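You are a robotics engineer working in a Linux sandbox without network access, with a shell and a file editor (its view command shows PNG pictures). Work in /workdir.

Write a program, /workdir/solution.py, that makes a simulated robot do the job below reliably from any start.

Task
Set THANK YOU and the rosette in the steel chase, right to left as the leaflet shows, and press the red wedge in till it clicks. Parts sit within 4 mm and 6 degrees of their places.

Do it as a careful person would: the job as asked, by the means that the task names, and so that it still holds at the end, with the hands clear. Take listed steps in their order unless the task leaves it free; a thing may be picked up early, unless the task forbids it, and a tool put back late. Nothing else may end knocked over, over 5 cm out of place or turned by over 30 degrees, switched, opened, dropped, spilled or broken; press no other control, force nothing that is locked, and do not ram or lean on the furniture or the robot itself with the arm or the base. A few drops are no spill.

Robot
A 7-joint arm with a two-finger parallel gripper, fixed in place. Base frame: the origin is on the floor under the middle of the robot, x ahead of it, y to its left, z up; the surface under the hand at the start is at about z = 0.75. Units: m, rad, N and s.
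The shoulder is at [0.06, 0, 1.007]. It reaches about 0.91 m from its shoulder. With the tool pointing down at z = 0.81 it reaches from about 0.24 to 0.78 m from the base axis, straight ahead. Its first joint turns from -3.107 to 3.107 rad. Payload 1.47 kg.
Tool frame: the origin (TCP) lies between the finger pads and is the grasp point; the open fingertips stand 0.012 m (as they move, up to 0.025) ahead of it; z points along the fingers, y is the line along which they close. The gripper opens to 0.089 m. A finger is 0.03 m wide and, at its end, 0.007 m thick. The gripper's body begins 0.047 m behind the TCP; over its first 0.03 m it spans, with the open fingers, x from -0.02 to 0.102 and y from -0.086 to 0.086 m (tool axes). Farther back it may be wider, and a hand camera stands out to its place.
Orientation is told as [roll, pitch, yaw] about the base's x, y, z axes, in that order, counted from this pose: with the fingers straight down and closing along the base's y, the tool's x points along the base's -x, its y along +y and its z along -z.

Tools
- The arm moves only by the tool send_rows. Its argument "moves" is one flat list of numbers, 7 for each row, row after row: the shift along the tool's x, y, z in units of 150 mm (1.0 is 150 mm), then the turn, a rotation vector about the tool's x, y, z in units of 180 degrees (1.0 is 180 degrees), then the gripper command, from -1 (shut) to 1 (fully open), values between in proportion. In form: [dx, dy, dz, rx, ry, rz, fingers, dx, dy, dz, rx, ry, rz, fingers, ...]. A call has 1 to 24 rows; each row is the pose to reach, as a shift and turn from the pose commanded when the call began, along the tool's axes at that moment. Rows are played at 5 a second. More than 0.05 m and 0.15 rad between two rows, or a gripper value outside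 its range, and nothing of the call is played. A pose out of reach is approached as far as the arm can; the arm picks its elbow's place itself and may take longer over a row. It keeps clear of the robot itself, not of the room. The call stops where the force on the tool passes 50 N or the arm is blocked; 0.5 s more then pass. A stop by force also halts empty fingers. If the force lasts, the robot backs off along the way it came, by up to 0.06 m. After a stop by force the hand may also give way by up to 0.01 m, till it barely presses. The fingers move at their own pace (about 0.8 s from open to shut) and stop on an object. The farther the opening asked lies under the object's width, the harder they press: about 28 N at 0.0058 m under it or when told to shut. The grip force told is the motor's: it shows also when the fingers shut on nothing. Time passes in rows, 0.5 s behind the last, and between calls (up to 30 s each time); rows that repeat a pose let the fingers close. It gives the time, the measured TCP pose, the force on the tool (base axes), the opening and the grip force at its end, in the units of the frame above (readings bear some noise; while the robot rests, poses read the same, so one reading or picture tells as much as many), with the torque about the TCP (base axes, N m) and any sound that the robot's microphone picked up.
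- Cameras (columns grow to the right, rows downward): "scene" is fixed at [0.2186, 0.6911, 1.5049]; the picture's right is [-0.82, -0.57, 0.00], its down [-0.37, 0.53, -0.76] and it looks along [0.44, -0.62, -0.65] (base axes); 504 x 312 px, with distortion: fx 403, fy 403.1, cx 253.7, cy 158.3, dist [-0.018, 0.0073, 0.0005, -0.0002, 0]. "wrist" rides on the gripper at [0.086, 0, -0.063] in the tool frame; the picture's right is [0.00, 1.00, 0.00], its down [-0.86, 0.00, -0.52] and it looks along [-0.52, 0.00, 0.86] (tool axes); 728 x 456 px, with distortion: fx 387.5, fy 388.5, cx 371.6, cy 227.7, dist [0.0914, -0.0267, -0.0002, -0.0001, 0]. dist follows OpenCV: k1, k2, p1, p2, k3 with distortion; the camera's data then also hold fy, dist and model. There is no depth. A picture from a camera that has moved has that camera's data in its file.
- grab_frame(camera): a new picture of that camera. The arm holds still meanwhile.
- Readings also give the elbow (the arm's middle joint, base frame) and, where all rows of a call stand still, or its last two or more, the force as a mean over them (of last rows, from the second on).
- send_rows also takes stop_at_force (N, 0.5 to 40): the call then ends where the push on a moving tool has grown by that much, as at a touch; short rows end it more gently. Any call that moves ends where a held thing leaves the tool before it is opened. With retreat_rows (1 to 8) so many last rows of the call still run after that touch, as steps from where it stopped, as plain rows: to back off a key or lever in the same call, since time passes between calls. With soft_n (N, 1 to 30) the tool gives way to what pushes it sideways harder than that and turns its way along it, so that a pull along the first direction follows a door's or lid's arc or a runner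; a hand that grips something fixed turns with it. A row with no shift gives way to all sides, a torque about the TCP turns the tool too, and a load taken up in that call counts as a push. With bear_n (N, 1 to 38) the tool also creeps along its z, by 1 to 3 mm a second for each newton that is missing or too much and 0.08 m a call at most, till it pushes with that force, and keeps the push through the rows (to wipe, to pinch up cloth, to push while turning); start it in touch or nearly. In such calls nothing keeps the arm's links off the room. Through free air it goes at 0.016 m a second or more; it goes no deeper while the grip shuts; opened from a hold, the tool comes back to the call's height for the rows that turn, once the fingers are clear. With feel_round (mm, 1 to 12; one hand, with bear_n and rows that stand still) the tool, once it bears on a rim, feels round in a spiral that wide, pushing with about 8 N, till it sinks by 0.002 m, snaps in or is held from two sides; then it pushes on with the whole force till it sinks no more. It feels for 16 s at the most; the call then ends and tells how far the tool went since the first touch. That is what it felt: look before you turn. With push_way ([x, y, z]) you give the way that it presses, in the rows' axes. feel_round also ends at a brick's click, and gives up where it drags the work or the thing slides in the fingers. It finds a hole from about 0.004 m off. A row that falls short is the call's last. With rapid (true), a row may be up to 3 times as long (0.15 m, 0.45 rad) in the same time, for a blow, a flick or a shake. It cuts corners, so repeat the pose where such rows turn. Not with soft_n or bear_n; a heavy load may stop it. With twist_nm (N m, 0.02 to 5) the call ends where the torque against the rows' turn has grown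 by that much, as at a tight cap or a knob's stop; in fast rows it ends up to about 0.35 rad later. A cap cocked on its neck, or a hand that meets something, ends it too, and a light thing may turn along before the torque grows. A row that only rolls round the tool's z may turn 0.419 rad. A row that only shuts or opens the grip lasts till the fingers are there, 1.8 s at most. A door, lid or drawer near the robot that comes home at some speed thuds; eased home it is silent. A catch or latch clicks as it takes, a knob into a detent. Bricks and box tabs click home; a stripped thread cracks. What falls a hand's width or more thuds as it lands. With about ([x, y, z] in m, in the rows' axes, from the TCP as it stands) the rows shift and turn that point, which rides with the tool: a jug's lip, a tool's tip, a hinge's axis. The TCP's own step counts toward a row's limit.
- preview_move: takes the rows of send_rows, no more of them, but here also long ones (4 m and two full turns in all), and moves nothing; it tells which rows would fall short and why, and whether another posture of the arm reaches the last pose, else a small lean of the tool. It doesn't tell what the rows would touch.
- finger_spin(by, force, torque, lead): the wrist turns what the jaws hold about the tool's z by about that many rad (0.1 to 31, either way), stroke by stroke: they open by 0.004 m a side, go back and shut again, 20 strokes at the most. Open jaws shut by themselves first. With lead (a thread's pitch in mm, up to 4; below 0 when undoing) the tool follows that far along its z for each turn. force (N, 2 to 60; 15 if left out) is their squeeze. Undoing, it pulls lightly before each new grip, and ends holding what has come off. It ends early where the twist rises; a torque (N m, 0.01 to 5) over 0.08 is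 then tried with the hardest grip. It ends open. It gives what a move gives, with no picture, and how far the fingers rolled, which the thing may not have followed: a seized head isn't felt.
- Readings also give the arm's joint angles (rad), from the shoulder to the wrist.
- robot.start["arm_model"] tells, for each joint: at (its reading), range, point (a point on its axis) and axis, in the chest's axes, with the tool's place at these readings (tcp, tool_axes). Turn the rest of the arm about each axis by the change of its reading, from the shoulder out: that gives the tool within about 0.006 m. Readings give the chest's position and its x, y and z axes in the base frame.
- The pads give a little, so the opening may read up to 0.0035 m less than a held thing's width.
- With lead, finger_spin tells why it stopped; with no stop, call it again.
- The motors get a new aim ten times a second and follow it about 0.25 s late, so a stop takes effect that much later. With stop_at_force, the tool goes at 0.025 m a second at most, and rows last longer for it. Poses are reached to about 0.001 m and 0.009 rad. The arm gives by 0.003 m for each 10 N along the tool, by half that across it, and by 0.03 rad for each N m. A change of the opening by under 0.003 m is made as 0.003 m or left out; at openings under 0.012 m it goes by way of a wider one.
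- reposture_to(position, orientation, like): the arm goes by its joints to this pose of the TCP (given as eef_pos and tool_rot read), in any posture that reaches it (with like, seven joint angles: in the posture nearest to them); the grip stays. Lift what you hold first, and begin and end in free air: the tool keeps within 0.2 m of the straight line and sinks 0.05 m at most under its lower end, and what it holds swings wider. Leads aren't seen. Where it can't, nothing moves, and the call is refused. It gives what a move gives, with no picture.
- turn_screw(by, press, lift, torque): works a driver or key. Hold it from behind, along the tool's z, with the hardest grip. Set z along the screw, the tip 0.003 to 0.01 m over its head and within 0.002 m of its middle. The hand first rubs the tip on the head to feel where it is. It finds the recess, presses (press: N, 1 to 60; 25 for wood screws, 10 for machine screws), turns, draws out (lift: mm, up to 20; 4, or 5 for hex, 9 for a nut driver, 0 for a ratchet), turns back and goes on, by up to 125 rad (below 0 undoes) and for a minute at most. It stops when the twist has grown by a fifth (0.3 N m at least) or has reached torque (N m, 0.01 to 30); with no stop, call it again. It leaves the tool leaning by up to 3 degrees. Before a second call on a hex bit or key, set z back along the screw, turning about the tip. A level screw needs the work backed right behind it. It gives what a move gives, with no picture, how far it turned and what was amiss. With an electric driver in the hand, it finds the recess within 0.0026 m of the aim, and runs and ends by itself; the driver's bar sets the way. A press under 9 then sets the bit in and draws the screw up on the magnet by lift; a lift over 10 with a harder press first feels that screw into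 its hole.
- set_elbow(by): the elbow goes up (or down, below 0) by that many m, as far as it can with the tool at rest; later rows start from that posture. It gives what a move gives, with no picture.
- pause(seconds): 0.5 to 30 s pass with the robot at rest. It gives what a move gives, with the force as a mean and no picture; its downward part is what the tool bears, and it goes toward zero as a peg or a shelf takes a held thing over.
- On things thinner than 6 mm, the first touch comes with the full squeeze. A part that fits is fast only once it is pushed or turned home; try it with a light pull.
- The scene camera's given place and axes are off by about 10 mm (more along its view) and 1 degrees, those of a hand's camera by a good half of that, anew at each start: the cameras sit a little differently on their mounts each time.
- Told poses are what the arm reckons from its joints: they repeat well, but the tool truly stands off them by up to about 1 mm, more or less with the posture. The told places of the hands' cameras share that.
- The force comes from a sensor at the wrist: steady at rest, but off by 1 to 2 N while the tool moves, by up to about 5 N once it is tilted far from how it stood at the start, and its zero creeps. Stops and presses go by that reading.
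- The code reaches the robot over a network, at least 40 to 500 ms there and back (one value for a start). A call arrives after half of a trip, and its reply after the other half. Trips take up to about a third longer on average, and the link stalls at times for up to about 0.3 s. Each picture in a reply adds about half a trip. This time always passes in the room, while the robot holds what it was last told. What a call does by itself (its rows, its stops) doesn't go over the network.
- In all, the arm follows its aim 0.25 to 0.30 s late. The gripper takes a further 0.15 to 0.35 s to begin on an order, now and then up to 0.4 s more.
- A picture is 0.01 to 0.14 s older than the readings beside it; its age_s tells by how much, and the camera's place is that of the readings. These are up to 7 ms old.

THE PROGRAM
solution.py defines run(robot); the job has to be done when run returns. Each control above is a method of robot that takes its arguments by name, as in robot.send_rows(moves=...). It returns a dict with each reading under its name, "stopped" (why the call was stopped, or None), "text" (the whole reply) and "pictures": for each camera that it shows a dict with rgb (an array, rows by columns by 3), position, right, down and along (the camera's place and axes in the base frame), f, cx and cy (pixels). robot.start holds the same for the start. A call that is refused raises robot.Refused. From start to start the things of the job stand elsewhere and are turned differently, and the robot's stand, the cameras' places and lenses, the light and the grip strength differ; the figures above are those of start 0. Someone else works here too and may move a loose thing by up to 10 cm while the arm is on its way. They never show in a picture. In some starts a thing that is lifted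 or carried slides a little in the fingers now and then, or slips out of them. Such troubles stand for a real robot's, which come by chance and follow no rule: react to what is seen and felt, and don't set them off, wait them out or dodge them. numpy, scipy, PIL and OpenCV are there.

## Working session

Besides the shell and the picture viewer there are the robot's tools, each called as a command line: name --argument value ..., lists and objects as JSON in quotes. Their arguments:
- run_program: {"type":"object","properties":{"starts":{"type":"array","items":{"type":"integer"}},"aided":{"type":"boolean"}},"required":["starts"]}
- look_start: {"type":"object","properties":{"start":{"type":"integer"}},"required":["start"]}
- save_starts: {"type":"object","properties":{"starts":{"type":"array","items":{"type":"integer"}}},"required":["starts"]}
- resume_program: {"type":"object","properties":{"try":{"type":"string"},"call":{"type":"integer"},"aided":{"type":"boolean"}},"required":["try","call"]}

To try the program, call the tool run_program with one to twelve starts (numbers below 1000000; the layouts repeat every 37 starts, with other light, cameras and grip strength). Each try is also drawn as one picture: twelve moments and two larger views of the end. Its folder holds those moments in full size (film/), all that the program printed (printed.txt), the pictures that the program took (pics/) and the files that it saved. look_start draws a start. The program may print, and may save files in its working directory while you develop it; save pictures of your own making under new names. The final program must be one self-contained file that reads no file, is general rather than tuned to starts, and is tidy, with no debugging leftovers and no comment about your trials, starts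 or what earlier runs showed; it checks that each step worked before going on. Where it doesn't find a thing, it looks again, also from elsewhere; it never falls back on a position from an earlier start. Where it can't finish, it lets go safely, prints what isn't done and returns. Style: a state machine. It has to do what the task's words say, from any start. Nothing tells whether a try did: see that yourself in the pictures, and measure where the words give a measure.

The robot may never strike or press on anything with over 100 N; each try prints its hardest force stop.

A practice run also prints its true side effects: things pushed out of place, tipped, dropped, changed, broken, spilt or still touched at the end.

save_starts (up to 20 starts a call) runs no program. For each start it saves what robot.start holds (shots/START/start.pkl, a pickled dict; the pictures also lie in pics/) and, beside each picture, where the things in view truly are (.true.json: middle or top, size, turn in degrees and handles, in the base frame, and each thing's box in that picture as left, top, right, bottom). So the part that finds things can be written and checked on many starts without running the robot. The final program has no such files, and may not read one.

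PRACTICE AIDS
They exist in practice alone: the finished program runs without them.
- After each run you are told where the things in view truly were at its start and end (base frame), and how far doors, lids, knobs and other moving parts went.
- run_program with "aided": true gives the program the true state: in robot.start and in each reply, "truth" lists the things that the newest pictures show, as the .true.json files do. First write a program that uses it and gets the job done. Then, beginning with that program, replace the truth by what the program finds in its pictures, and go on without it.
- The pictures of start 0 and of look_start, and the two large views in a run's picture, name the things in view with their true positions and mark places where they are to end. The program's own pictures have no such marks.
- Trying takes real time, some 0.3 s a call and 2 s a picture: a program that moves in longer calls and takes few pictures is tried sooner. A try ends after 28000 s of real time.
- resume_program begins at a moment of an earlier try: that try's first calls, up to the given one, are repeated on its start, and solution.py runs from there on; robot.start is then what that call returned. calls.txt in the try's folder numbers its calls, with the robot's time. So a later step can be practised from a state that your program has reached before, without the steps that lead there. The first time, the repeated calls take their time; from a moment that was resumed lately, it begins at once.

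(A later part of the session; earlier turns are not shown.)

```bash
cd /workdir; cat src/d_find.py src/e_arm.py
```

```text
# ---------------------------------------------------------------- finding things

PLAN_CORNER = np.array([0.26, -0.44])
PLAN_SIZE = np.array([0.64, 0.96])


def plan_lattice(height, step):
    """Points over the whole work area; columns run along x and rows along y."""
    columns, rows = (PLAN_SIZE / step).round().astype(int)
    return lattice(np.r_[PLAN_CORNER, height], step * EX, step * EY, columns, rows)


def level_pose(place, angle):
    return Pose(turn(EZ * angle), place)


def heading(pose):
    return bearing(pose.R[:, 0])


def find_board(pictures):
    """The grey-green type board, with x pointing away from the robot."""
    points = plan_lattice(DESK + BOARD_TOP, 2 * MM)
    green, _ = plan_view(pictures, lambda picture: ramp(-picture.tones[1], 0.015, 0.035)
                         * (picture.tones[0] < 0.04), points)
    mask = cv2.morphologyEx((green > 0.5).astype(np.uint8), cv2.MORPH_OPEN, np.ones((3, 3)))
    mask = cv2.morphologyEx(mask, cv2.MORPH_CLOSE, np.ones((5, 5)))
    count, labels, stats, _ = cv2.connectedComponentsWithStats(mask)
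    for label in sorted(range(1, count), key=lambda k: -stats[k, cv2.CC_STAT_AREA])[:3]:
        (x, y), size, angle = cv2.minAreaRect((points[labels == label][:, :2] / MM).astype(np.float32))
        if size[0] > size[1]:
            size, angle = size[::-1], angle + 90
        if abs(size[0] - 176) < 40 and abs(size[1] - 264) < 40:
            return level_pose((x * MM, y * MM, DESK), ((angle + 90) % 180 - 90) * DEG)
    return None


def find_back_edge(pictures, board):
    """Where the things behind the board begin: a frame on their front line, with x pointing into them."""
    points = board.at(lattice(np.array([94, -120, 10]) * MM, EX * MM, EY * 2 * MM, 70, 120))
    light, count = plan_view(pictures, lambda picture: ramp(picture.tones[2], 1.1, 1.6), points)
    best = (0.12, 103 * MM, 0.0)
    for slope in np.arange(-8, 8.1, 0.5) * DEG:
        shear = np.array([[1, 2 * slope, -120 * slope], [0, 1, 0]])
        strips = cv2.warpAffine(light.astype(np.float32), shear, (70, 120), flags=cv2.WARP_INVERSE_MAP + 1,
                                borderMode=cv2.BORDER_REPLICATE)
        profile = np.median(strips, 0)
        rise = (profile[4:] - profile[:-4]) * (np.maximum.accumulate(profile)[:-4] < 0.3)
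        best = max(best, (rise.max(), (96 + rise.argmax()) * MM, slope))
    return board * level_pose((best[1], 0, 0), -best[2])


def chase_pattern(angle, step):
    """What the chase looks like from above: grey rails, red marks and bare desk round it."""
    local = level_pose((0, 0, 0), angle).local(lattice(-140 * MM * (EX + EY), step * EX, step * EY, 141, 141))
    x, y = local[..., 0] / MM, np.abs(local[..., 1]) / MM
    inside = (np.abs(x) < 123) & (y < 30)
    pattern = 1.0 * (inside & ((y > 13) | (np.abs(x) > 112)))
    pattern[(np.abs(x + 100.5) < 9) & (np.abs(y - 21) < 6)] = 3
    border = (np.abs(x) < 133) & (y < 42) & ~inside
    pattern[border] = -pattern.sum() / border.sum()
    return (pattern / pattern[inside].sum()).astype(np.float32)


def fit_chase(pictures, pose, cover, reaches, freedom=ON_DESK):
    """The chase's pose, and the lesser of the shares found of its rails' edges and of its marks."""
    pose, support = fit_edges(pictures, CHASE_EDGES, pose, reaches, lambda _: cover, freedom)
    marks = CHASE_EDGES[CHASE_EDGES[:, 12:].any(1)]
    found = [edge_offsets(picture, marks, pose, 2 * MM, cover) for picture in pictures]
    offset, contrast = (np.concatenate([each[k] for each in found]) for k in (1, 2))
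    if len(offset) > 15:
        support = min(support, np.mean((np.abs(offset) < 1.5 * MM) & (contrast > 4)))
    return pose, support


def find_chase(pictures):
    step = 2 * MM
    points = plan_lattice(DESK + CHASE_TOP, step)
    look, _ = plan_view(pictures, lambda picture: 1 - 2 * ramp(picture.tones[0], 0.01, 0.06)
                        + 3 * ramp(picture.tones[1], 0.08, 0.16), points)
    look = np.pad(look.astype(np.float32), 70)
    guesses = []
    for angle in np.arange(0, 360, 4) * DEG:
        _, best, _, (column, row) = cv2.minMaxLoc(cv2.matchTemplate(look, chase_pattern(angle, step), cv2.TM_CCORR))
        guesses.append((best, angle, points[row, column] - CHASE_TOP * EZ))
    fits = [fit_chase(pictures, level_pose(place, angle), NOTHING, (6, 5, 3, 2, 1.5))
            for _, angle, place in sorted(guesses, key=lambda guess: -guess[0])[:4]]
    pose, support = max(fits, key=lambda fit: fit[1])
    return pose if support > 0.3 else None


def solid_places(pictures, evidence, allowed):
    """Places that look like the inside of a part from every side, the likeliest first."""
    blurred = {picture: cv2.GaussianBlur(evidence(picture), (0, 0), 1.5) for picture in pictures}
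    layers = []
    for height in np.array([7, 12, 17, 22, 30]) * MM:
        points = plan_lattice(DESK + height, 2 * MM)
        mean, count = plan_view(pictures, blurred.get, points)
        layers.append(cv2.blur(np.where((count >= 2) & allowed(points), mean, -1).astype(np.float32), (6, 6)))
    best, level = np.max(layers, 0), np.argmax(layers, 0)
    places = []
    while best.max() > 0.05 and len(places) < 32:
        row, column = np.unravel_index(best.argmax(), best.shape)
        places.append(np.r_[points[row, column, :2] - MM, DESK + (7, 12, 17, 22, 30)[level[row, column]] * MM])
        cv2.circle(best, (int(column), int(row)), 8, -1, -1)
    return places


def boxes_of(parts):
    return sum((part.boxes for part in parts), NOTHING)


def rate_part(pictures, name, pose, cover):
    """Fit a named part, and rate it by its edges and, if it shows, by its face."""
    shape = shape_of(name)
    pose, support = fit_part(pictures, shape, pose, cover)
    if name not in GLYPHS:
        return Part(name, pose, support)
    match, seen = glyph_match(pictures, shape, pose, cover)
    match += 0.1 * (name == 'rosette')
    return Part(name, pose, match + 0.3 * support) if match > 0.7 and seen > 0.3 else Part(name, pose, 0.0, False)


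def read_block(pictures, region, names, cover):
    """The letter block here, if its face can be read."""
    readings = []
    for rough in region.search(shape_of('block')):
        pose, _ = fit_part(pictures, shape_of('block'), rough, cover, (3, 2.5))
        for match, name, guess in glyph_guesses(pictures, pose, names, cover)[:3]:
            if match > 0.4:
                readings.append(rate_part(pictures, name, guess, cover))
        if any(reading.merit > 1.05 for reading in readings):
            break
    best = max(readings, key=lambda reading: reading.merit, default=None)
    return best if best and best.sure else None


def explained(region, shape, pose):
    """Share of a shape's silhouette that has its colours, from -1 to 1."""
    return region.rate(shape, pose.R[None], pose.p[None])[0] / (shape.skin[:, 6].sum() / 4)


def fit_plain(pictures, region, name, cover):
    """The best fit of the blank or the wedge here."""
    shape = shape_of(name)
    fits = [rate_part(pictures, name, rough, cover) for rough in region.search(shape)]
    for fit in fits:
        fit.merit = fit.merit + 0.3 * explained(region, shape, fit.pose)
    return max(fits, key=lambda fit: fit.merit)


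def rim_evidence(pictures, shape, pose, cover):
    """How well a thin band of rubber round the face, and no bare wood on it, shows in the pictures."""
    x, y = shape.half[:2]
    normals = np.repeat([EX, -EX, EY, -EY, EZ], 5, 0)
    along = np.tile(np.linspace(-0.7, 0.7, 5), 5)[:, None]
    rim = normals * (x, y, 0) + np.abs(normals[:, [1, 0, 2]]) * (x, y, 0) * along + 11.2 * MM * EZ
    rim[20:] += along[20:] * (x, y, 0)
    total = 0.0
    for picture in pictures:
        slant = np.maximum(normals @ unit(pose.local(picture.eye)), 0)
        slant *= picture.shows(pose.at(rim)) & ~cover.hide(pose.at(rim + normals * MM), picture.eye)
        pink = [picture.sample(picture.tones[1], pose.at(rim - depth * MM * EZ)[None])[0] for depth in (0, 4)]
        band = np.r_[(pink[0] - pink[1])[:20], pink[0][20:] - 0.025]
        total += slant @ np.clip(band, -0.06, 0.06) / 0.06 / 5
    return total / len(pictures)


def fit_unread(pictures, region, names, cover):
    """The best fit here of one of the named letter blocks, going by its outline and rubber rim alone."""
    fits = []
    for rough in region.search(shape_of('block'))[:2]:
        turned = [rough * Pose(quarter) for quarter in QUARTER_TURNS]
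        turned.sort(key=lambda pose: -rim_evidence(pictures, shape_of('block'), pose, cover))
        for name, pose in itertools.product(names, turned[:8]):
            shape = shape_of(name)
            plain = shape.edges[shape.edges[:, 12] == WARM[0]]
            pose, support = fit_edges(pictures, plain, pose, (3, 2, 1.5, 1.2), lambda _: cover)
            merit = support + 0.3 * explained(region, shape, pose) + 0.3 * rim_evidence(pictures, shape, pose, cover)
            fits.append(Part(name, pose, merit, False))
    return max(fits, key=lambda fit: fit.merit)


def find_parts(pictures, allowed, known, fixed):
    """All parts in the pictures apart from the known ones; fixed are other things that hide them."""
    parts = list(known)

    def wanted(names):
        return [name for name in names if all(part.name != name or not part.sure for part in parts)]

    def studies(places):
        for place in places:
            seeing = [picture for picture in pictures if picture.shows(place)[0]]
            if len(seeing) >= 2 and all(np.linalg.norm((part.pose.p - place)[:2]) > 13 * MM for part in parts):
                near = boxes_of(part for part in parts if np.linalg.norm(part.pose.p - place) < 90 * MM)
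                yield seeing, Region(seeing, place, near), near + fixed

    def fits_in(part):
        return (wanted([part.name]) and part.boxes.lowest() > DESK - 4 * MM and allowed(part.pose.p)
                and part.boxes.gap(boxes_of(parts)) > -4 * MM)

    def take_best(fits, least):
        best = max(filter(fits_in, fits), key=lambda fit: fit.merit, default=None)
        if best and best.merit > least:
            parts.append(best)

    places = solid_places(pictures, lambda picture: picture.classes[:2].max(0), allowed)
    readings = []
    for seeing, region, cover in studies(places):
        if wanted(GLYPHS):
            readings += filter(None, [read_block(seeing, region, wanted(GLYPHS), cover)])
            take_best(readings, 1.15)
    for _ in readings:
        take_best(readings, 0.95)
    if wanted(['wedge']):
        red = solid_places(pictures, lambda picture: picture.classes[RED_CLASS], allowed)[:5]
        take_best([fit_plain(seeing, region, 'wedge', cover) for seeing, region, cover in studies(red)], 0.6)
    if wanted(['blank']):
        take_best([fit_plain(seeing, region, 'blank', cover) for seeing, region, cover in studies(places)], 0.55)
    letters = [name for name in LINE if name in GLYPHS]
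    for seeing, region, cover in studies(places):
        if len(wanted(letters)) > sum(not part.sure for part in parts):
            take_best([fit_unread(seeing, region, wanted(letters), cover)], 0.55)
    return parts[len(known):]


def fit_again(pictures, part, cover, freedom, least=0.5):
    """The part where these pictures show it near its last pose, or None."""
    edges = part.shape.edges if part.sure else part.shape.plain_edges
    pose, support = fit_part(pictures, part.shape, part.pose, cover, (4, 3, 2, 1.5, 1.2), edges, freedom)
    if part.sure and part.name in GLYPHS:
        match, seen = glyph_match(pictures, part.shape, pose, cover)
        upturned, _ = glyph_match(pictures, part.shape, pose * level_pose((0, 0, 0), np.pi), cover)
        if seen > 0.6 and (match < 0.65 or (upturned > match and part.name not in TWO_WAY)):
            return None
    return replace(part, pose=pose, merit=support) if support > least else None


def fit_in_line(pictures, part, cover):
    """The part, if the pictures show its top about where it should stand in the chase."""
    seen = fit_again(pictures, part, cover, leeway((2, 2, 1), 3), 0.3)
    if seen is None:
        return None
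    if part.name in GLYPHS:
        return seen if glyph_match(pictures, part.shape, seen.pose, cover)[0] > 0.65 else None
    up = seen.pose.R[2].round()
    top = seen.pose.at(part.shape.half * (lattice(-0.4 * (EX + EY), 0.2 * EX, 0.2 * EY, 5, 5) + up))
    colour, _ = plan_view(pictures, lambda picture: picture.classes[int(part.shape.skin[0, 7])], top)
    return seen if colour.mean() > 0.5 else None


def fit_held(picture, part):
    """The part in the fingers, where it can slide and pivot; None if it does not show there."""
    axes, shape, fits = picture.tool.R, part.shape, []
    for pivot, drop in itertools.product((0, -12, 12, -25, 25), (0, 4, -4, 8)):
        guess = Pose(turn(axes[:, 1] * pivot * DEG) @ part.pose.R, part.pose.p - drop * MM * EZ)
        pose, merit = fit_part([picture], shape, guess, NOTHING, (3, 2, 1.5, 1.2), shape.held_edges,
                               leeway((0.6, 1.5, 2), (0, 4, 0), axes))
        distance, angle = pose.apart(part.pose)
        if distance < 1.8 * MM and angle < 3 * DEG:
            merit += 0.15
        fits.append(Part(part.name, pose, merit - 0.01 * distance / MM - 0.003 * angle / DEG))
        if fits[0].merit > 0.8:
            break
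    best = max(fits, key=lambda fit: fit.merit)
    return best if best.merit > 0.5 else None


# ---------------------------------------------------------------- the arm

def tool_pose(readings):
    return Pose(Rotation.from_euler('xyz', readings['tool_rot']).as_matrix() @ TOOL_DOWN, readings['eef_pos'])


def tool_axes(yaw, pitch=0.0):
    """The hand with its camera towards the heading yaw, and that side raised by pitch."""
    return turn(EZ * (yaw + np.pi)) @ turn(EY * pitch) @ TOOL_DOWN


def viewpoint(target, distance, yaw, pitch):
    """The tool pose that puts the target in the middle of the hand camera's picture."""
    axes = tool_axes(yaw, pitch)
    return Pose(axes, target - axes @ (CAMERA_PLACE + distance * CAMERA_AXIS))


class Chain:
    """The arm's kinematics."""

    def __init__(self, start):
        model, chest = start['arm_model'], Pose(np.transpose(start['chest axes']), start['chest position'])
        self.rest, self.limits = np.array(model['at']), np.transpose(model['range'])
        self.points, self.axes = chest.at(model['point']), unit(np.array(model['axis']) @ chest.R.T)
        self.tool = Pose(tool_pose(start).R, chest.at(model['tcp']))

    def forward(self, joints):
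        """The tool's pose and its Jacobian."""
        R, p, points, axes = np.eye(3), np.zeros(3), [], []
        for point, axis, angle in zip(self.points, self.axes, joints - self.rest):
            points.append(R @ point + p)
            axes.append(R @ axis)
            R = R @ turn(axis * angle)
            p = points[-1] - R @ point
        pose = Pose(R, p) * self.tool
        return pose, np.vstack([np.cross(axes, pose.p - np.array(points)).T, np.transpose(axes)])

    def solve(self, pose):
        """Joint angles for the pose, with the elbow up and clear of the joints' ends, or None."""
        joints = np.array([bearing(pose.p), 0.4, 0, 1.9, 0, 0.8, 0])
        twist = self.forward(joints)[0].R.T @ pose.R
        joints[6] = np.arctan2(twist[1, 0] - twist[0, 1], twist[0, 0] + twist[1, 1])
        for _ in range(25):
            now, jacobian = self.forward(joints)
            error = np.r_[pose.p - now.p, turn_of(pose.R @ now.R.T), -joints[2]]
            if np.abs(error).max() < 5e-4:
                joints[6] = wrapped(joints[6])
                inside = (joints > self.limits[0] + 0.1) & (joints < self.limits[1] - 0.1)
                return joints if inside.all() and joints[3] > 0.65 and joints[5] > 0.15 else None
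            jacobian = np.vstack([jacobian, np.eye(7)[2]])
            step = np.linalg.solve(jacobian.T @ jacobian + 1e-5 * np.eye(7), jacobian.T @ error)
            joints += step * min(1, 0.5 / np.abs(step).max())
        return None


class Arm:
    """Moves and readings. aim is the commanded pose, which the tool follows within a dead band."""

    def __init__(self, robot):
        self.robot, self.chain, self.optics = robot, Chain(robot.start), Optics()
        self.asked = FULL_OPENING
        self.note(robot.start)

    def note(self, reply, aim=None):
        """Keep a reply's readings; False if the call was stopped."""
        self.reply, self.tool, self.opening = reply, tool_pose(reply), reply['grip_width']
        self.joints, self.force = np.array(reply['joint angles']), np.array(reply['contact_force'])
        distance, angle = aim.apart(self.tool) if aim else (1, 1)
        self.aim = aim.towards(self.tool, 0.25) if distance < 2.5 * MM and angle < 0.025 else self.tool
        return not reply.get('stopped')

    def play(self, poses, **options):
        """Go through the poses, one in each row; False if the tool was stopped or fell short."""
        for first in range(0, len(poses), 20):
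            start, batch = self.aim, poses[first:first + 20]
            steps = [start.inverse() * pose for pose in batch]
            rows = [np.r_[step.p / 0.15, turn_of(step.R) / np.pi, self.asked / FULL_OPENING * 2 - 1] for step in steps]
            reply, aim = self.robot.send_rows(moves=np.ravel(rows).tolist(), **options), batch[-1]
            if reply['stopped']:
                way = unit(aim.p - start.p)
                aim = start.shifted(way * (way @ (reply['eef_pos'] - start.p))) if 'line' in reply['stopped'] else None
            if not self.note(reply, aim) or self.aim is self.tool:
                return False
        return True

    def follow(self, poses, stride=40 * MM, **options):
        """Go straight from pose to pose."""
        rows = []
        for start, end in zip([self.aim] + poses, poses):
            distance, angle = start.apart(end)
            count = int(max(distance / stride, angle / 0.14)) + 1
            rows += [start.towards(end, step / count) for step in range(1, count + 1)]
        return self.play(rows, **options)

    def line(self, goal, stride=20 * MM, **options):
        return self.follow([goal], stride, **options)

    def shift(self, vector, **options):
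        return self.line(self.aim.shifted(vector), **options)

    def settle(self, goal, good):
        """Come to the goal afresh from near by, until the dead band leaves the tool in a good pose."""
        for attempt in range(12):
            if good(self.tool) and self.aim.apart(goal)[0] < 0.4 * MM:
                break
            side = np.cos(2.4 * attempt)
            away = goal * Pose(turn(np.array([0.01, 0, 0.02]) * side), np.array([0, 2.5 * side, -2]) * MM)
            if not self.play([away, goal, goal]):
                return False
        return True

    def grip(self, opening):
        self.asked = float(np.clip(opening, 0, FULL_OPENING))
        return self.play([self.aim])

    def swing(self, goal, joints):
        """Poses on the way to the goal along which the joints turn evenly to the given angles."""
        start, change = self.aim, joints - self.joints
        count = int(max(np.linalg.norm(goal.p - start.p) / (36 * MM), np.abs(change).max() / 0.11)) + 1
        shares = np.arange(count + 1) / count
        poses = [self.chain.forward(self.joints + change * share)[0] for share in shares]
        first, last = poses[0].inverse() * start, poses[-1].inverse() * goal
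        return [pose * first.towards(last, share) for pose, share in zip(poses[1:], shares[1:])]

    def mind_elbow(self):
        """Bring the elbow back up if it has drifted to one side."""
        outward = unit((self.tool.at(-0.2 * EZ) - self.chain.points[0]) * (1, 1, 0))
        if abs(np.cross(outward, self.reply['elbow'] - self.chain.points[0])[2]) > 0.12:
            self.note(self.robot.set_elbow(by=0.15), self.aim)

    def reposture(self, goal, joints):
        angles = Rotation.from_matrix(goal.R @ TOOL_DOWN).as_euler('xyz')
        return self.note(self.robot.reposture_to(position=goal.p.tolist(), orientation=angles.tolist(),
                                                 like=joints.tolist()))

    def pause(self, seconds=0.5):
        self.note(self.robot.pause(seconds=seconds), self.aim)

    def picture(self):
        data = self.robot.grab_frame(camera='wrist')['pictures']['wrist']
        return Picture(data, self.tool, self.opening, self.optics)
```

```bash
cd /workdir; cat src/f_plan.py; cat dev/hk.py dev/util.py dev/lg.sh dev/ed.py dev/build.py
```

```text
# ---------------------------------------------------------------- the bench

CARRY_HEIGHT = 55 * MM
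LEAD_IN = 6 * MM
RELEASE_HEIGHT = 1.5 * MM
RELEASE_PLAY = 4 * MM


def place_of(name):
    """A part's pose in the chase's frame, once it is set."""
    half = shape_of(name).half
    before = sum(WIDTH[other] + 0.2 for other in LINE[:LINE.index(name)]) * MM
    x = (LINE_START - before + LINE_END) / 2 if name == 'wedge' else LINE_START - before - half[0]
    return Pose(p=(x, 0, CHASE_FLOOR + half[2]))


class Bench:
    """Where everything was last seen."""

    def __init__(self):
        self.board = self.back = self.chase = None
        self.parts = []

    def cover(self, but=None):
        """What may hide a part."""
        chase = CHASE_BOXES[:4].placed(self.chase) if self.chase else NOTHING
        return chase + boxes_of(part for part in self.parts if part is not but)

    def surroundings(self):
        return BESIDE_BOXES.placed(self.board) + BEHIND_BOXES.placed(self.back) if self.board else NOTHING

    def obstacles(self, but=None):
        return (self.cover(but) + self.surroundings() + BOARD_BOXES.placed(self.board)
                + DESK_BOX.placed(Pose(p=DESK * EZ)))

    def in_front(self, points):
        """Which points lie on the open part of the desk."""
        return (self.back.local(points)[..., 0] < 0) & (self.board.local(points)[..., 1] > -310 * MM)

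    def aloft(self, pose, boxes, way=EZ):
        """The pose, raised and then moved along the way until the boxes that ride with it pass over everything."""
        pose = pose.shifted(EZ * max(0, DESK + CARRY_HEIGHT - boxes.placed(pose).lowest()))
        shifts = np.arange(40)[:, None] * 6 * MM * way
        free = boxes.placed(pose).gaps(self.surroundings(), shifts).min((0, 1), initial=1) > 3 * MM
        return pose.shifted(shifts[free.argmax()])

    def named(self, name):
        return next((part for part in self.parts if part.name == name and part.sure), None)

    def is_set(self, part):
        if not part or not part.sure or part.name not in LINE:
            return False
        place = self.chase * place_of(part.name)
        angle = min(place.apart(part.pose * Pose(twin))[1] for twin in part.shape.twins)
        above = 8 * MM if part.name == 'wedge' else 3 * MM
        return (np.abs(place.local(part.pose.p)) < (2.8 * MM, 2.5 * MM, above)).all() and angle < 7 * DEG

    def next_name(self):
        return next((name for name in LINE if not self.is_set(self.named(name))), None)

    def move_chase(self, pose):
        """Take a new pose of the chase, and with it of the parts that are set."""
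        for part in filter(self.is_set, self.parts):
            part.pose = pose * self.chase.inverse() * part.pose
        self.chase = pose

    def in_the_way(self, part):
        """Loose parts that take up room needed to set this one."""
        x, y = part.shape.half[:2] / MM
        lead = 0 if part.name == 'wedge' else LEAD_IN / MM + 2
        slot = Boxes.of((-x - lead, x - 2, -y, y, -20, 60)).placed(self.chase * place_of(part.name))
        earlier = LINE[:LINE.index(part.name) + 1]
        return [other for other in self.parts
                if not (other.sure and other.name in earlier) and other.boxes.gap(slot) < 0]

    def free_spots(self, part):
        """Places on the bare desk with room all round, those nearest to the part first."""
        spots = lattice(np.array([0.33, -0.35, DESK]), 25 * MM * EX, 25 * MM * EY, 9, 38).reshape(-1, 3)
        spots = spots[self.in_front(spots) & (self.board.local(spots)[:, 0] < -180 * MM)]
        room = Boxes.of((-12, 12, -12, 12, 1, 30)).gaps(self.obstacles(part), spots)[0, :-1].min(0)
        cost = np.linalg.norm(spots - part.pose.p, axis=1) + 2 * np.abs(np.hypot(*spots[:, :2].T) - 0.47)
        order = np.argsort(cost - 3 * np.minimum(room, 70 * MM))
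        return spots[order[room[order] > 35 * MM]]


# ---------------------------------------------------------------- planning a move

DEPTHS = np.arange(-9, 10.1, 1.0) * MM
OFFSETS = np.arange(-12, 12.1, 1.5) * MM
SIDES = np.vstack([np.eye(3), -np.eye(3)])


@dataclass
class Move:
    """How to take a part and where to.

    grasp is the tool's pose in the part's frame; goal is the part's next pose, in the chase's frame if the move sets it.
    """
    part: Part
    grasp: Pose
    width: float
    opening: float
    cost: float
    goal: Pose = None
    sets: bool = False


def pitch_of(axes, up):
    """By how much a hand with these axes has its camera's side raised."""
    return np.arctan2(up @ axes[:, 0], -up @ axes[:, 2])


def approaches(part):
    """The hand's axes, in the part's frame, for each way to come at it from above."""
    up = part.pose.R[2]
    for y, step in itertools.product(SIDES, range(48)):
        z = turn(y * step * 7.5 * DEG) @ np.roll(y, 1)
        axes = np.column_stack([np.cross(y, z), y, z])
        if abs(up @ y) < 0.62 and -32 * DEG < pitch_of(axes, up) < 40 * DEG and not (part.name == 'wedge' and y[2]):
            yield axes


def holds(shape, axes):
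    """For each width at which the pads can meet the shape: the TCP's places and how poor each hold is."""
    x, y, z = axes.T
    points = lattice(-18.25 * MM * (x + z), x * MM, z * MM, 37, 37).reshape(-1, 3)
    inside = (np.abs(points[:, None] - shape.boxes.middle) < shape.boxes.half).all(2)
    widths = (inside * 2 * (shape.boxes.half @ np.abs(y))).max(1)
    places = DEPTHS[:, None, None] * z + OFFSETS[:, None] * x - TIP_AHEAD * z

    def under_pads(weights, margin):
        return ((points @ z < DEPTHS[:, None] + margin) * weights
                @ (np.abs(points @ x - OFFSETS[:, None]) < FINGER_HALF_WIDTH + margin).T)

    for width in np.unique(widths[widths > 0]):
        area = under_pads(1.0 * (widths == width), 0)
        fair = (area > 70) & (under_pads(1.0 * (widths > width), 2 * MM) == 0)
        if fair.any():
            yield width, places[fair], (600 / (area + 60) + np.abs(OFFSETS) / (15 * MM))[fair]


def room_for(hand, axes, places, obstacles):
    """The hand's least distance from the obstacles, for each place of its TCP."""
    turned = hand.placed(Pose(axes))
    near = turned.gaps(obstacles, places.mean(0)[None])[..., 0] < 30 * MM
    return turned[near.any(1)].gaps(obstacles[near.any(0)], places).min((0, 1), initial=1)


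class Planner:
    def __init__(self, bench, chain):
        self.bench, self.chain = bench, chain

    def moves(self, part, up, around_goal, pitches, least):
        """Grasps that are free where the part is and where it is to go; up and around_goal are in its frame."""
        around = self.bench.obstacles(part).placed(part.pose.inverse())
        for axes in approaches(part):
            pitch, tilt = pitch_of(axes, up), np.arccos(min(1, -part.pose.R[2] @ axes[:, 2]))
            if abs(up @ axes[:, 1]) > 0.1 or not pitches[0] * DEG < pitch < pitches[1] * DEG:
                continue
            for width, places, costs in holds(part.shape, axes):
                then = room_for(hand_boxes(width + 2 * RELEASE_PLAY, width - 3 * MM), axes, places, around_goal)
                for play in (4.5 * MM, 2 * MM):
                    now = room_for(hand_boxes(width + 2 * play, width), axes, places, around)
                    total = (costs + 3 * ramp(-now, -4 * MM, 0) + 2 * ramp(-then, -2.5 * MM, 0) + (play < 3 * MM)
                             + (tilt / (22 * DEG)) ** 2 + abs(pitch) / (10 * DEG))
                    total[(now < least) | (then < MM)] = np.inf
                    best = total.argmin()
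                    if np.isfinite(total[best]):
                        yield Move(part, Pose(axes, places[best]), width, width + 2 * play, total[best])

    def reaches(self, move, pose):
        """Whether the arm gets to the part at this pose, and can lift it from there."""
        tool = pose * move.grasp
        load = hand_boxes(move.opening) + move.part.shape.boxes.placed(move.grasp.inverse())
        return all(self.chain.solve(each) is not None for each in (self.bench.aloft(tool, load), tool))

    def to_set(self, part, least):
        """A move from where the part is straight into its place."""
        if not part.sure or part.name not in LINE:
            return None
        moves, chase = [], self.bench.chase
        line = CHASE_BOXES + boxes_of(Part(name, place_of(name)) for name in LINE[:LINE.index(part.name)])
        for twin in part.shape.twins:
            goal = place_of(part.name) * Pose(twin)
            around = line.placed(goal.shifted(RELEASE_HEIGHT * EZ).inverse())
            moves += [replace(move, goal=goal, sets=True) for move in self.moves(part, twin[2], around, (-16, 16), least)
                      if abs(move.grasp.R[1, 1]) > 0.9]
        return next((move for move in sorted(moves, key=lambda move: move.cost)
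                     if self.reaches(move, part.pose) and self.reaches(move, chase * move.goal)), None)

    def parkings(self, move, up):
        """Poses on the free desk, with the given side up, to which the move can take its part."""
        pitch, height = pitch_of(move.grasp.R, up), np.abs(up) @ move.part.shape.half
        hand, obstacles = hand_boxes(move.width + 2 * RELEASE_PLAY), self.bench.obstacles(move.part)[:-1]
        for spot in self.bench.free_spots(move.part):
            for aside in np.array([75, -75, 100, -100, 45, -45]) * DEG:
                goal = Pose(tool_axes(bearing(spot) + aside, pitch) @ move.grasp.R.T, spot + height * EZ)
                if hand.placed(goal * move.grasp).gap(obstacles) > 10 * MM and self.reaches(move, goal):
                    yield goal

    def to_park(self, part, ups, least, promising=lambda goal: True):
        """A move that puts the part down on free desk, with one of the given sides up."""
        moves, tried = [], set()
        for up in ups:
            axes = next(axes for axes in QUARTER_TURNS if axes[:, 2] @ up > 0.9)
            desk = DESK_BOX.placed(Pose(axes, -up * part.shape.half))
            moves += [(move, up) for move in self.moves(part, up, desk, (-16, 69), least)]
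        for move, up in sorted(moves, key=lambda entry: entry[0].cost):
            kind = (round(pitch_of(move.grasp.R, up) / DEG), tuple(up), tuple(move.grasp.R[:, 1].round()))
            if kind not in tried and self.reaches(move, part.pose):
                tried.add(kind)
                goal = next(filter(promising, itertools.islice(self.parkings(move, up), 8)), None)
                if goal:
                    return replace(move, goal=goal)
        return None

    def to_stand(self, part, least):
        return self.to_park(part, {tuple(twin[2]): twin[2] for twin in part.shape.twins}.values(), least)

    def to_lay(self, part, least):
        """A move to a side on which the part can be stood up by the next."""
        def could_stand(goal):
            here, part.pose = part.pose, goal
            move = self.to_stand(part, 2 * MM)
            part.pose = here
            return move

        return self.to_park(part, SIDES[[0, 1, 3, 4]], least, could_stand)

    def to_clear(self, part, least):
        return self.to_park(part, SIDES, least)

    def next_move(self, part, settable):
        """The best move that brings the part nearer to its place, or frees it."""
        ways = [self.to_set] * settable + [self.to_stand, self.to_lay, self.to_clear]
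        for least, way in itertools.product((1.5 * MM, 0), ways):
            move = way(part, least)
            if move:
                return move
        neighbours = [other for other in self.bench.parts if other is not part and not self.bench.is_set(other)
                      and other.boxes.gap(part.boxes) < 25 * MM and not (other.sure and other.name in SPARES)]
        for other in sorted(neighbours, key=lambda other: other.boxes.gap(part.boxes)):
            move = self.next_move_aside(other)
            if move:
                return move
        return self.to_clear(part, -2 * MM)

    def next_move_aside(self, part):
        return self.to_stand(part, MM) or self.to_clear(part, 0)
import pickle, time, traceback, functools
np.set_printoptions(precision=3,suppress=True,linewidth=170)
LOG=[]; TRUTH={}; OUT=open('log.txt','w'); JOB=[None]; STATE=['']; EVENTS=Counter()
def say(*a):
    print(*a,file=OUT); OUT.flush()
def short(n):
    n=n.replace('letter ','').replace(' block','').replace(' space','').replace('locking ','')
    return n.upper() if len(n)==1 else n
def f(v): return ' '.join(f'{x:.1f}' for x in np.ravel(v))
def rel(a,b):
    d=a.inverse()*b; return f(d.p*1e3)+' / '+f(turn_of(d.R)/DEG)
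def tilt_of(part): return np.degrees(np.arccos(np.clip(max((part.pose.R@t)[2,2] for t in part.shape.twins),-1,1)))
def show(part):
    if part is None: return 'None'
    s=f"{part.name}{'' if part.sure else '?'} m{part.merit:.2f} @{f(part.pose.p*1e3)} t{tilt_of(part):.0f} y{heading(part.pose)/DEG:.0f}"
    if TRUTH:
        n=min((n for n in TRUTH if n in WIDTH),key=lambda n:np.linalg.norm(part.pose.p-TRUTH[n]['centre'])-0.004*(n==part.name)); t=TRUTH[n]
        s+=f" [true {n} d{np.linalg.norm(part.pose.p-t['centre'])*1e3:.1f} t{t['tilt']} y{t['yaw']:.0f}]"
    return s
def _picture(self):
    r=self.robot.grab_frame(camera='wrist'); d=r['pictures']['wrist']; j=JOB[0]
    for t in r.get('truth',[]): TRUTH[short(t['name'])]=t
    pk=lambda p:p and (p.R,p.p)
    LOG.append(dict(data={k:v for k,v in d.items() if k!='rgb'},tool=pk(self.tool),opening=self.opening,mount=self.optics.mount.copy(),white=self.optics.white.copy(),truth=dict(TRUTH),state=STATE[0],joints=self.joints,
       bench=dict(board=pk(j.bench.board),back=pk(j.bench.back),chase=pk(j.bench.chase),parts=[(p.name,pk(p.pose),p.merit,p.sure) for p in j.bench.parts]),part=j.part and (j.part.name,pk(j.part.pose),j.part.merit,j.part.sure),held=pk(j.held)))
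    say(f'    pic {len(LOG)-1}')
    return Picture(d,self.tool,self.opening,self.optics)
Arm.picture=_picture
_note=Arm.note
def note(self,reply,aim=None):
    r=_note(self,reply,aim)
    if aim and self.aim is self.tool and not reply.get('stopped'): say('    SHORT',rel(aim,self.tool),self.joints,[l for l in reply['text'].split('\n') if not l.startswith(('time_s','eef','tool_','contact','torque','grip_','joint','elbow','chest'))]); EVENTS['short']+=1
    if reply.get('stopped') or reply.get('heard'):
        say('    STOP',str(reply.get('stopped')).replace('stopped in ','').split(';')[0].replace('the force on the tool changed by as much as was asked','FORCE'),'heard',reply.get('heard'),'at',f(self.tool.p*1e3),'F',f(self.force),'w',f(self.opening*1e3))
        if reply.get('heard'): EVENTS['heard '+str(reply['heard'])]+=1
    return r
Arm.note=note
def wrap_state(name):
    fn=getattr(Job,name)
    @functools.wraps(fn)
    def w(self):
        JOB[0]=self; STATE[0]=name; t=time.process_time(); EVENTS[name]+=1
        say(f"{self.arm.reply['time_s']:.0f}s {name} {self.part.name if self.part else ''} J3={self.arm.joints[2]:.1f}")
        before=list(self.bench.parts)
        try: r=fn(self)
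        except Exception as e:
            say('  EXC',type(e).__name__,str(e)[:200],[(x.name,x.lineno) for x in traceback.extract_tb(e.__traceback__)[1:]][-4:]); EVENTS['exc']+=1; raise
        if name in('survey','study','check_line','inspect'):
            for p in self.bench.parts:
                if p not in before: say('     ',show(p))
            if name=='survey' and self.bench.chase: say('     chase',f(self.bench.chase.p*1e3),f(heading(self.bench.chase)/DEG),TRUTH.get('steel chase',{}).get('centre'),TRUTH.get('steel chase',{}).get('yaw'),'back',f(self.bench.board.local(self.bench.back.p)*1e3))
        if name=='choose' and r and r.__name__=='pick':
            m=self.move; say('   move',show(m.part),'sets' if m.sets else 'to '+f(m.goal.p*1e3)+' up '+f(m.goal.R[2]),f'cost {m.cost:.1f} w {m.width*1e3:.0f}/{m.opening*1e3:.0f} pitch {pitch_of(m.grasp.R,m.part.pose.R[2])/DEG:.0f}>{pitch_of(m.grasp.R,m.goal.R[2])/DEG:.0f} tip',f((m.grasp.at(TIP_AHEAD*EZ)@m.grasp.R)*1e3))
        if time.process_time()-t>3: say(f'   cpu {time.process_time()-t:.0f}')
        return r
    setattr(Job,name,w)
for n in ['survey','choose','study','check_line','pick','park','align','seek_chase','insert','check_set','put_aside','recover','press','inspect','finish']:
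    if hasattr(Job,n): wrap_state(n)
def wrap_fit(name,arg):
    fn=globals()[name]
    def w(*a,**k):
        r=fn(*a,**k)
        if name=='fit_held' and a[1].name in TRUTH:
            d=(TRUTH[a[1].name]['centre']-a[1].pose.p)@a[0].tool.R*1e3; dt=TRUTH[a[1].name]['tilt']; dt=min(dt,180-dt)-tilt_of(a[1])
            if np.linalg.norm(d)>2.6 or abs(dt)>2.5: say('      SLID',f(d),f(dt)); EVENTS['slid']+=1
        if name=='fit_in_line' and STATE[0]!='check_set': return r
        if name!='fit_again' or STATE[0]=='pick': say('     ',name,show(r),rel(a[arg].pose,r.pose) if r else a[arg].name)
        return r
    globals()[name]=w
wrap_fit('fit_again',1); wrap_fit('fit_held',1); wrap_fit('fit_in_line',1)
_fc=fit_chase
def fit_chase(pictures,pose,*a,**k):
    r=_fc(pictures,pose,*a,**k)
    if len(pictures)<4: say('      fit_chase',rel(pose,r[0]),round(r[1],2))
    return r
_grip=Arm.grip
def grip(self,o):
    r=_grip(self,o); say('    grip',f(o*1e3),'->',f(self.opening*1e3)); return r
Arm.grip=grip
_rp=Arm.reposture
def rp(self,*a):
    say('    REPOSTURE from',self.joints); EVENTS['reposture']+=1; return _rp(self,*a)
Arm.reposture=rp
_re=Arm.mind_elbow
def re_(self):
    j,t,p=self.joints,self.reply['time_s'],self.tool; r=_re(self)
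    if self.reply['time_s']!=t: say('    ELBOW',f(j[2]),'->',f(self.joints[2]),f(self.reply['time_s']-t),'s',rel(p,self.tool)); EVENTS['elbow']+=1
Arm.mind_elbow=re_
def verdict():
    if 'steel chase' not in TRUTH: return ''
    c=TRUTH['steel chase']; C=level_pose(np.r_[c['centre'][:2],DESK],c['yaw']*DEG); bad=[]
    for n in LINE:
        t=TRUTH.get(n)
        if t is None: bad.append(n+' unseen'); continue
        d=(C.local(t['centre'])-place_of(n).p)*1e3; m=180 if n in TWO_WAY else 360; dy=(t['yaw']-c['yaw']+m/2)%m-m/2; tl=t['tilt'] if n!='blank' else min(t['tilt'],180-t['tilt'])
        if np.abs(d).max()>2.6 or abs(dy)>3 or tl>3: bad.append(f'{n} {f(d)} y{dy:.0f} t{tl}')
    return 'ALL SET' if not bad else 'OFF: '+'; '.join(bad)
def run(robot):
    job=Job(robot)
    try: job.run()
    except Exception: traceback.print_exc(file=OUT); print(traceback.format_exc()[-600:])
    pickle.dump(dict(log=LOG,start={k:v for k,v in robot.start.items() if k!='pictures'}),open('log.pkl','wb'))
    s=f"t={job.arm.reply['time_s']:.0f} pics={len(LOG)} cpu={time.process_time():.0f} {' '.join(f'{k}={v}' for k,v in EVENTS.items() if k not in('choose','finish','inspect','check_line'))} {verdict()}"
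    say(s); print(s)
import pickle, time, glob, os
from sol import *
import sol
from montage import montage
np.set_printoptions(precision=3,suppress=True,linewidth=170)
def short(n):
    n=n.replace('letter ','').replace(' block','').replace(' space','').replace('locking ','')
    return n.upper() if len(n)==1 else n
def f(v): return ' '.join(f'{x:.1f}' for x in np.ravel(v))
def rel(a,b):
    d=a.inverse()*b; return f(d.p*1e3)+' / '+f(turn_of(d.R)/DEG)
def load_old(path,n=6):
    L=pickle.load(open(path,'rb')); o=Optics()
    P=[Picture(r['pictures']['wrist'],tool_pose(r['state']),r['state']['grip_width'],o) for r in L]
    T={short(t['name']):t for r in L for t in r.get('truth',[])}
    B=np.array(T['type board']['centre']); B[2]=0.75
    ok=calibrate(o,P[:n],B)
    [p.refresh() for p in P]
    return P,T,o,ok
class Run:
    def __init__(self,no):
        self.dir=no if isinstance(no,str) else sorted(glob.glob(f'/workdir/runs/{no[0]:03d}_start{no[1]}'))[0]
        d=pickle.load(open(self.dir+'/log.pkl','rb')); self.log,self.start=d['log'],d['start']
        self.files=sorted(glob.glob(self.dir+'/pics/*_wrist.png'),key=lambda p:int(os.path.basename(p).split('_')[0]))[-len(self.log):]
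        self.optics=Optics(); self.optics.mount=self.log[-1]['mount']; self.optics.white=self.log[-1]['white']; self.optics.margin=7
    def pic(self,k):
        e=self.log[k]; return Picture(dict(e['data'],rgb=cv2.imread(self.files[k])[...,::-1].copy()),Pose(*e['tool']),e['opening'],self.optics)
    def bench(self,k):
        e=self.log[k]['bench']; b=Bench()
        for n in('board','back','chase'): setattr(b,n,e[n] and Pose(*e[n]))
        b.parts=[Part(n,Pose(*p),m,s) for n,p,m,s in e['parts']]; return b
    def part(self,k):
        n,p,m,s=self.log[k]['part']; return Part(n,Pose(*p),m,s)
    def held(self,k): return Pose(*self.log[k]['held'])
    def truth(self,k): return self.log[k]['truth']
def true_pose(t): return Pose(turn(EZ*t['yaw']*DEG),t['centre'])
def draw(pic,items,centre=None,size=0.03,out=200,gamma=0.7):
    """items: list of (edges,pose,colour)"""
    if centre is None: k=out/pic.raw.shape[1]; A=np.array([[k,0,0],[0,k,0]]); shape=(out,int(pic.raw.shape[0]*k))
    else:
        uv=pic.project(centre); s=size*pic.focal[0]/pic.camera.local(centre)[2]; k=out/2/s
        A=np.array([[k,0,out/2-k*uv[0]],[0,k,out/2-k*uv[1]]]); shape=(out,out)
    im=cv2.warpAffine(np.ascontiguousarray(pic.raw[...,::-1]),A,shape,flags=cv2.INTER_CUBIC)
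    im=(255*(im/255.)**gamma).astype(np.uint8)
    for e,pose,col in items:
        sight=unit(pose.local(pic.eye)-e[:,:3]); f=(e[:,6:9]*sight).sum(1); b=(e[:,9:12]*sight).sum(1)
        keep=np.where(~e[:,9:12].any(1),f>0.1,(f>0)&(b<=0))
        for u in pic.project(pose.at(e[keep,:3]))@A[:,:2].T+A[:,2]:
            if np.abs(u).max()<5000: cv2.circle(im,(int(u[0]*16),int(u[1]*16)),16,col,-1,cv2.LINE_AA,4)
    return im
def report(parts,T):
    o=[]
    for n in LINE+SPARES:
        p=next((p for p in parts if p.name==n),None)
        if p is None: o.append(f'{n}:MISSING'); continue
        if n not in T: continue
        t=T[n]; tilt=np.degrees(np.arccos(np.clip(p.pose.R[2,2],-1,1)))
        if n=='blank': tilt=min(tilt,180-tilt); tt=min(t['tilt'],180-t['tilt'])
        else: tt=t['tilt']
        d=np.linalg.norm(p.pose.p-t['centre'])*1e3
        dy=(np.degrees(heading(p.pose))-t['yaw']+180)%360-180
        if n in TWO_WAY: dy=(dy+90)%180-90
        bad=d>2.5 or abs(tilt-tt)>4 or (abs(dy)>4 and tt<45)
        if bad or tt>5 or not p.sure or n in('blank','wedge') or p.merit<1.05: o.append(f"{'BAD ' if bad else ''}{n}{'' if p.sure else '?'}:m{p.merit:.2f} d{d:.1f} t{tilt:.0f}/{tt}"+(f' y{dy:.0f}' if tt<45 else ''))
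    return ' | '.join(o)
#!/bin/bash
# lg.sh RUN [from-time] [to-time]: compact log
awk -v a=${2:-0} -v b=${3:-99999} '/^[0-9]+s /{t=$1+0} t>=a&&t<=b' /workdir/runs/$1*/log.txt | grep -v "fit_chase.* 0\.[6789][0-9]*$" | tr '\n' '~' | sed 's/~    pic / #/g; s/~    grip / g/g; s/ J3=[-0-9.]*//g; s/~[0-9]*s choose[^~]*//g' | tr '~' '\n' | sed 's/^  */ /' | cut -c1-210
def sub(path,a,b):
    path='/workdir/'+path; s=open(path).read()
    assert s.count(a)==1,(path,a,s.count(a))
    open(path,'w').write(s.replace(a,b))
def cut(path,start,end,new):
    path='/workdir/'+path; s=open(path).read()
    assert s.count(start)==1,(path,start,s.count(start))
    i=s.index(start); j=s.index(end,i+len(start)) if end else len(s)
    open(path,'w').write(s[:i]+new+s[j:])
A,B,C,D,E,F,G,H=['src/'+n+'.py' for n in('a_head','b_things','c_vision','d_find','e_arm','f_plan','g_job')]+['dev/hk.py']
import glob,sys
src=''.join(open(f).read() for f in sorted(glob.glob('/workdir/src/*.py')))
open('/workdir/dev/sol.py','w').write(src)
if len(sys.argv)>1:
    extra=''.join('\n\n'+open(f'/workdir/dev/{n}').read() for n in sys.argv[1:] if n!='final')
    open('/workdir/solution.py','w').write(src+extra)
```

```bash
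cd /workdir; dev/lg.sh 019_start11 100 260 | head -70; cat dev/v1.py dev/montage.py
```

```text
103s align T #13
 fit_held T m1.01 @438.6 -55.5 814.7 t0 y-104 [true T d1.5 t0 y-104] 0.1 0.4 -0.9 / 0.0 -0.1 -0.0
109s insert T #14
 fit_held T m1.02 @438.4 -55.3 778.8 t0 y-104 [true T d1.4 t0 y-104] 0.0 -0.1 0.2 / -0.0 -0.1 -0.0 g32.0 -> 32.0
120s check_set T g50.0 -> 49.9 #15
 fit_in_line T m0.82 @436.3 -60.7 765.6 t0 y-104 [true T d0.6 t0 y-104] -0.0 0.1 -0.0 / -0.0 -0.1 0.1
 move H m1.24 @690.7 70.3 769.6 t0 y95 [true H d0.8 t0 y95] sets cost 2.6 w 24/33 pitch -0>-0 tip 7.5 0.0 1.0
122s pick H #16
 fit_again None H
125s study H #17 #18 #19
 H m1.26 @694.7 40.0 769.3 t0 y91 [true H d1.0 t0 y91]
 move H m1.26 @694.7 40.0 769.3 t0 y91 [true H d1.0 t0 y91] sets cost 2.6 w 24/33 pitch 0>-0 tip 7.5 0.0 1.0
138s pick H #20
 fit_again H m0.89 @694.4 40.0 769.3 t0 y90 [true H d0.9 t0 y91] 0.0 0.3 0.0 / 0.0 0.0 -0.4 g0.0 -> 24.0
155s align H #21
 fit_held H m0.87 @443.0 -36.2 815.5 t0 y-104 [true H d1.1 t0 y-104] -0.0 0.7 -0.4 / 0.0 -0.2 0.0
164s insert H #22
 fit_held H m0.96 @442.7 -36.0 779.4 t0 y-104 [true H d0.9 t0 y-104] 0.0 0.4 0.4 / -0.0 0.2 -0.0 g32.0 -> 32.0
178s check_set H g50.0 -> 49.9 #23
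 fit_in_line H m0.79 @441.0 -42.0 765.6 t0 y-104 [true H d1.1 t0 y-104] -0.1 -0.4 -0.0 / 0.2 -0.3 -0.2
179s study A #24 #25 #26
 A m1.23 @738.3 149.1 764.7 t27 y1 [true A d0.4 t26 y1]
 move A m1.23 @738.3 149.1 764.7 t27 y1 [true A d0.4 t26 y1] to 405.0 250.0 761.6 up 0.0 0.0 1.0 cost 6.1 w 24/33 pitch -5>23 tip -12.0 0.0 -1.0
193s pick A #27
 fit_again None A
202s study A #28 #29 #30
 A m1.05 @738.4 149.1 764.4 t27 y1 [true A d0.7 t26 y1]
 cpu 5
 move A m1.05 @738.4 149.1 764.4 t27 y1 [true A d0.7 t26 y1] to 405.0 250.0 761.6 up 0.0 0.0 1.0 cost 6.0 w 24/33 pitch -4>23 tip -12.0 0.0 -1.0
218s pick A #31
 fit_again None A
228s study A #32 #33 #34
 A m1.04 @738.5 149.1 764.5 t27 y1 [true A d0.7 t26 y1]
 cpu 6
 move A m1.04 @738.5 149.1 764.5 t27 y1 [true A d0.7 t26 y1] to 405.0 250.0 761.6 up 0.0 0.0 1.0 cost 6.0 w 24/33 pitch -4>23 tip -12.0 0.0 -1.0
243s pick A #35
 fit_again None A
254s study A #36 #37 #38
 A m1.04 @738.4 149.3 764.6 t27 y1 [true A d0.7 t26 y1]
 cpu 5
from util import *
import sys
R=Run((int(sys.argv[1]),int(sys.argv[2]))); ims=[]
for k in map(int,sys.argv[3:]):
    p=R.pic(k); part=R.part(k); pose=p.tool*R.held(k)
    ims.append(draw(p,[],pose.p,0.035,350)); ims.append(draw(p,[(part.shape.edges,pose,(0,255,0))],pose.p,0.035,350))
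montage(ims,4,'m1.png')
import sys, cv2, numpy as np
def montage(paths, cols, out, scale=1.0, gamma=1.0):
    ims=[]
    for p in paths:
        im=cv2.imread(p) if isinstance(p,str) else p
        if scale!=1: im=cv2.resize(im,None,fx=scale,fy=scale,interpolation=cv2.INTER_CUBIC if scale>1 else cv2.INTER_AREA)
        if gamma!=1: im=(255*(im/255.)**gamma).astype(np.uint8)
        ims.append(im)
    h=max(i.shape[0] for i in ims); w=max(i.shape[1] for i in ims)
    rows=(len(ims)+cols-1)//cols
    M=np.zeros((rows*h,cols*w,3),np.uint8)
    for k,i in enumerate(ims):
        if i.ndim==2: i=cv2.cvtColor(i,cv2.COLOR_GRAY2BGR)
        M[(k//cols)*h:(k//cols)*h+i.shape[0],(k%cols)*w:(k%cols)*w+i.shape[1]]=i
    cv2.imwrite(out,M)
```

```bash
cd /workdir; dev/lg.sh 019_start9 490 1200 | grep -v "^ [A-Za-z]* m[01]" | head -70
```

```text
491s choose rosette
491s study wedge #57 #58 #59
 move wedge m0.94 @658.2 -149.5 767.4 t91 y-146 [true wedge d2.6 t90 y113] to 405.0 -250.0 767.8 up 0.0 0.0 1.0 cost 11.9 w 24/33 pitch -23>68 tip 0.0 0.0 -3.0
508s pick wedge #60
 fit_again wedge m0.69 @658.4 -149.2 767.4 t91 y-146 [true wedge d2.3 t90 y113] -0.0 -0.3 0.2 / 0.8 -0.1 0.0 g0.0 -> 24.8
521s park wedge g32.8 -> 33.2
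 move wedge m0.00 @405.0 -250.0 767.8 t0 y43 [true T d122.1 t0 y-89] sets cost 2.5 w 16/25 pitch 0>0 tip 0.0 0.0 -7.0
537s pick wedge #61
 fit_again None wedge
542s study wedge #62 #63 #64 #65 #66 #67
 cpu 9
573s survey wedge #68 #69 #70 #71 #72 #73 #74 #75 #76
 chase 473.0 -49.5 750.0 -89.1 [0.473, -0.048, 0.757] -89.0 back 102.0 -0.0 0.0
 cpu 14
627s study wedge #77 #78 #79 #80 #81 #82
 cpu 9
671s survey wedge #83 #84 #85 #86 #87 #88 #89 #90 #91
 chase 473.2 -49.5 750.0 -89.1 [0.473, -0.048, 0.757] -89.0 back 102.0 0.0 0.0
 cpu 13
725s survey wedge #92 #93 #94 #95 #96 #97 #98 #99 #100
 chase 473.3 -49.3 750.0 -89.1 [0.473, -0.048, 0.757] -89.0 back 102.0 -0.0 0.0
 cpu 15
780s survey wedge #101 #102 #103 #104 #105 #106 #107 #108 #109
 chase 473.4 -49.4 750.0 -89.1 [0.473, -0.048, 0.757] -89.0 back 102.0 -0.0 0.0
 cpu 12
835s survey wedge #110 #111 #112 #113 #114 #115 #116 #117
 ELBOW -1.2 -> -0.4 2.3 s 0.1 0.7 -0.9 / -0.0 0.0 0.1 #118
 chase 473.3 -49.1 750.0 -89.1 [0.473, -0.048, 0.757] -89.0 back 101.0 0.0 0.0
 cpu 12
887s study wedge #119 #120 #121
 cpu 3
 move wedge m0.87 @405.3 -254.0 766.9 t2 y38 [true wedge d1.6 t0 y-140] sets cost 2.6 w 16/25 pitch -2>0 tip 0.0 0.0 -7.0
910s pick wedge #122
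 fit_again wedge m0.76 @405.6 -255.3 766.9 t2 y40 [true wedge d2.6 t0 y-140] -0.6 -1.2 -0.0 / -0.1 -0.0 2.5 g0.0 -> 16.0
924s align wedge #123
 fit_held wedge m0.69 @471.2 50.9 821.4 t1 y-89 [true wedge d2.8 t2 y91] 0.1 -0.4 -1.3 / 0.0 1.3 0.0
933s insert wedge #124
 SLID 1.1 -0.5 -2.5 3.0
 fit_held wedge m0.71 @470.0 51.0 798.0 t1 y-89 [true wedge d3.3 t3 y91] 0.1 -0.5 -0.4 / -0.0 -0.6 0.0
 STOP row 20: FORCE heard None at 471.7 51.5 812.6 F -0.5 0.6 -0.4 w 16.0
945s insert wedge #125
 SLID -0.0 -0.9 -3.3 2.7
 fit_held wedge m0.72 @470.2 50.9 799.1 t0 y-89 [true wedge d3.0 t3 y91] -0.0 0.1 0.3 / 0.0 -0.2 0.0 g24.0 -> 23.9
959s check_set wedge g50.0 -> 50.0 #126
 fit_in_line wedge m0.71 @470.9 50.0 771.6 t1 y-89 [true wedge d1.4 t0 y91] 1.1 0.2 -0.2 / 0.4 0.4 0.0
961s press wedge g0.0 -> 0.0
 STOP row 14: FORCE heard snap at 472.1 50.7 814.3 F -0.8 1.3 0.5 w 0.0
971s inspect wedge #127 #128
983s finish wedge
t=986 pics=129 cpu=141 survey=6 elbow=2 pick=13 align=11 insert=12 check_set=11 study=6 park=1 slid=2 press=1 heard snap=1 ALL SET
```

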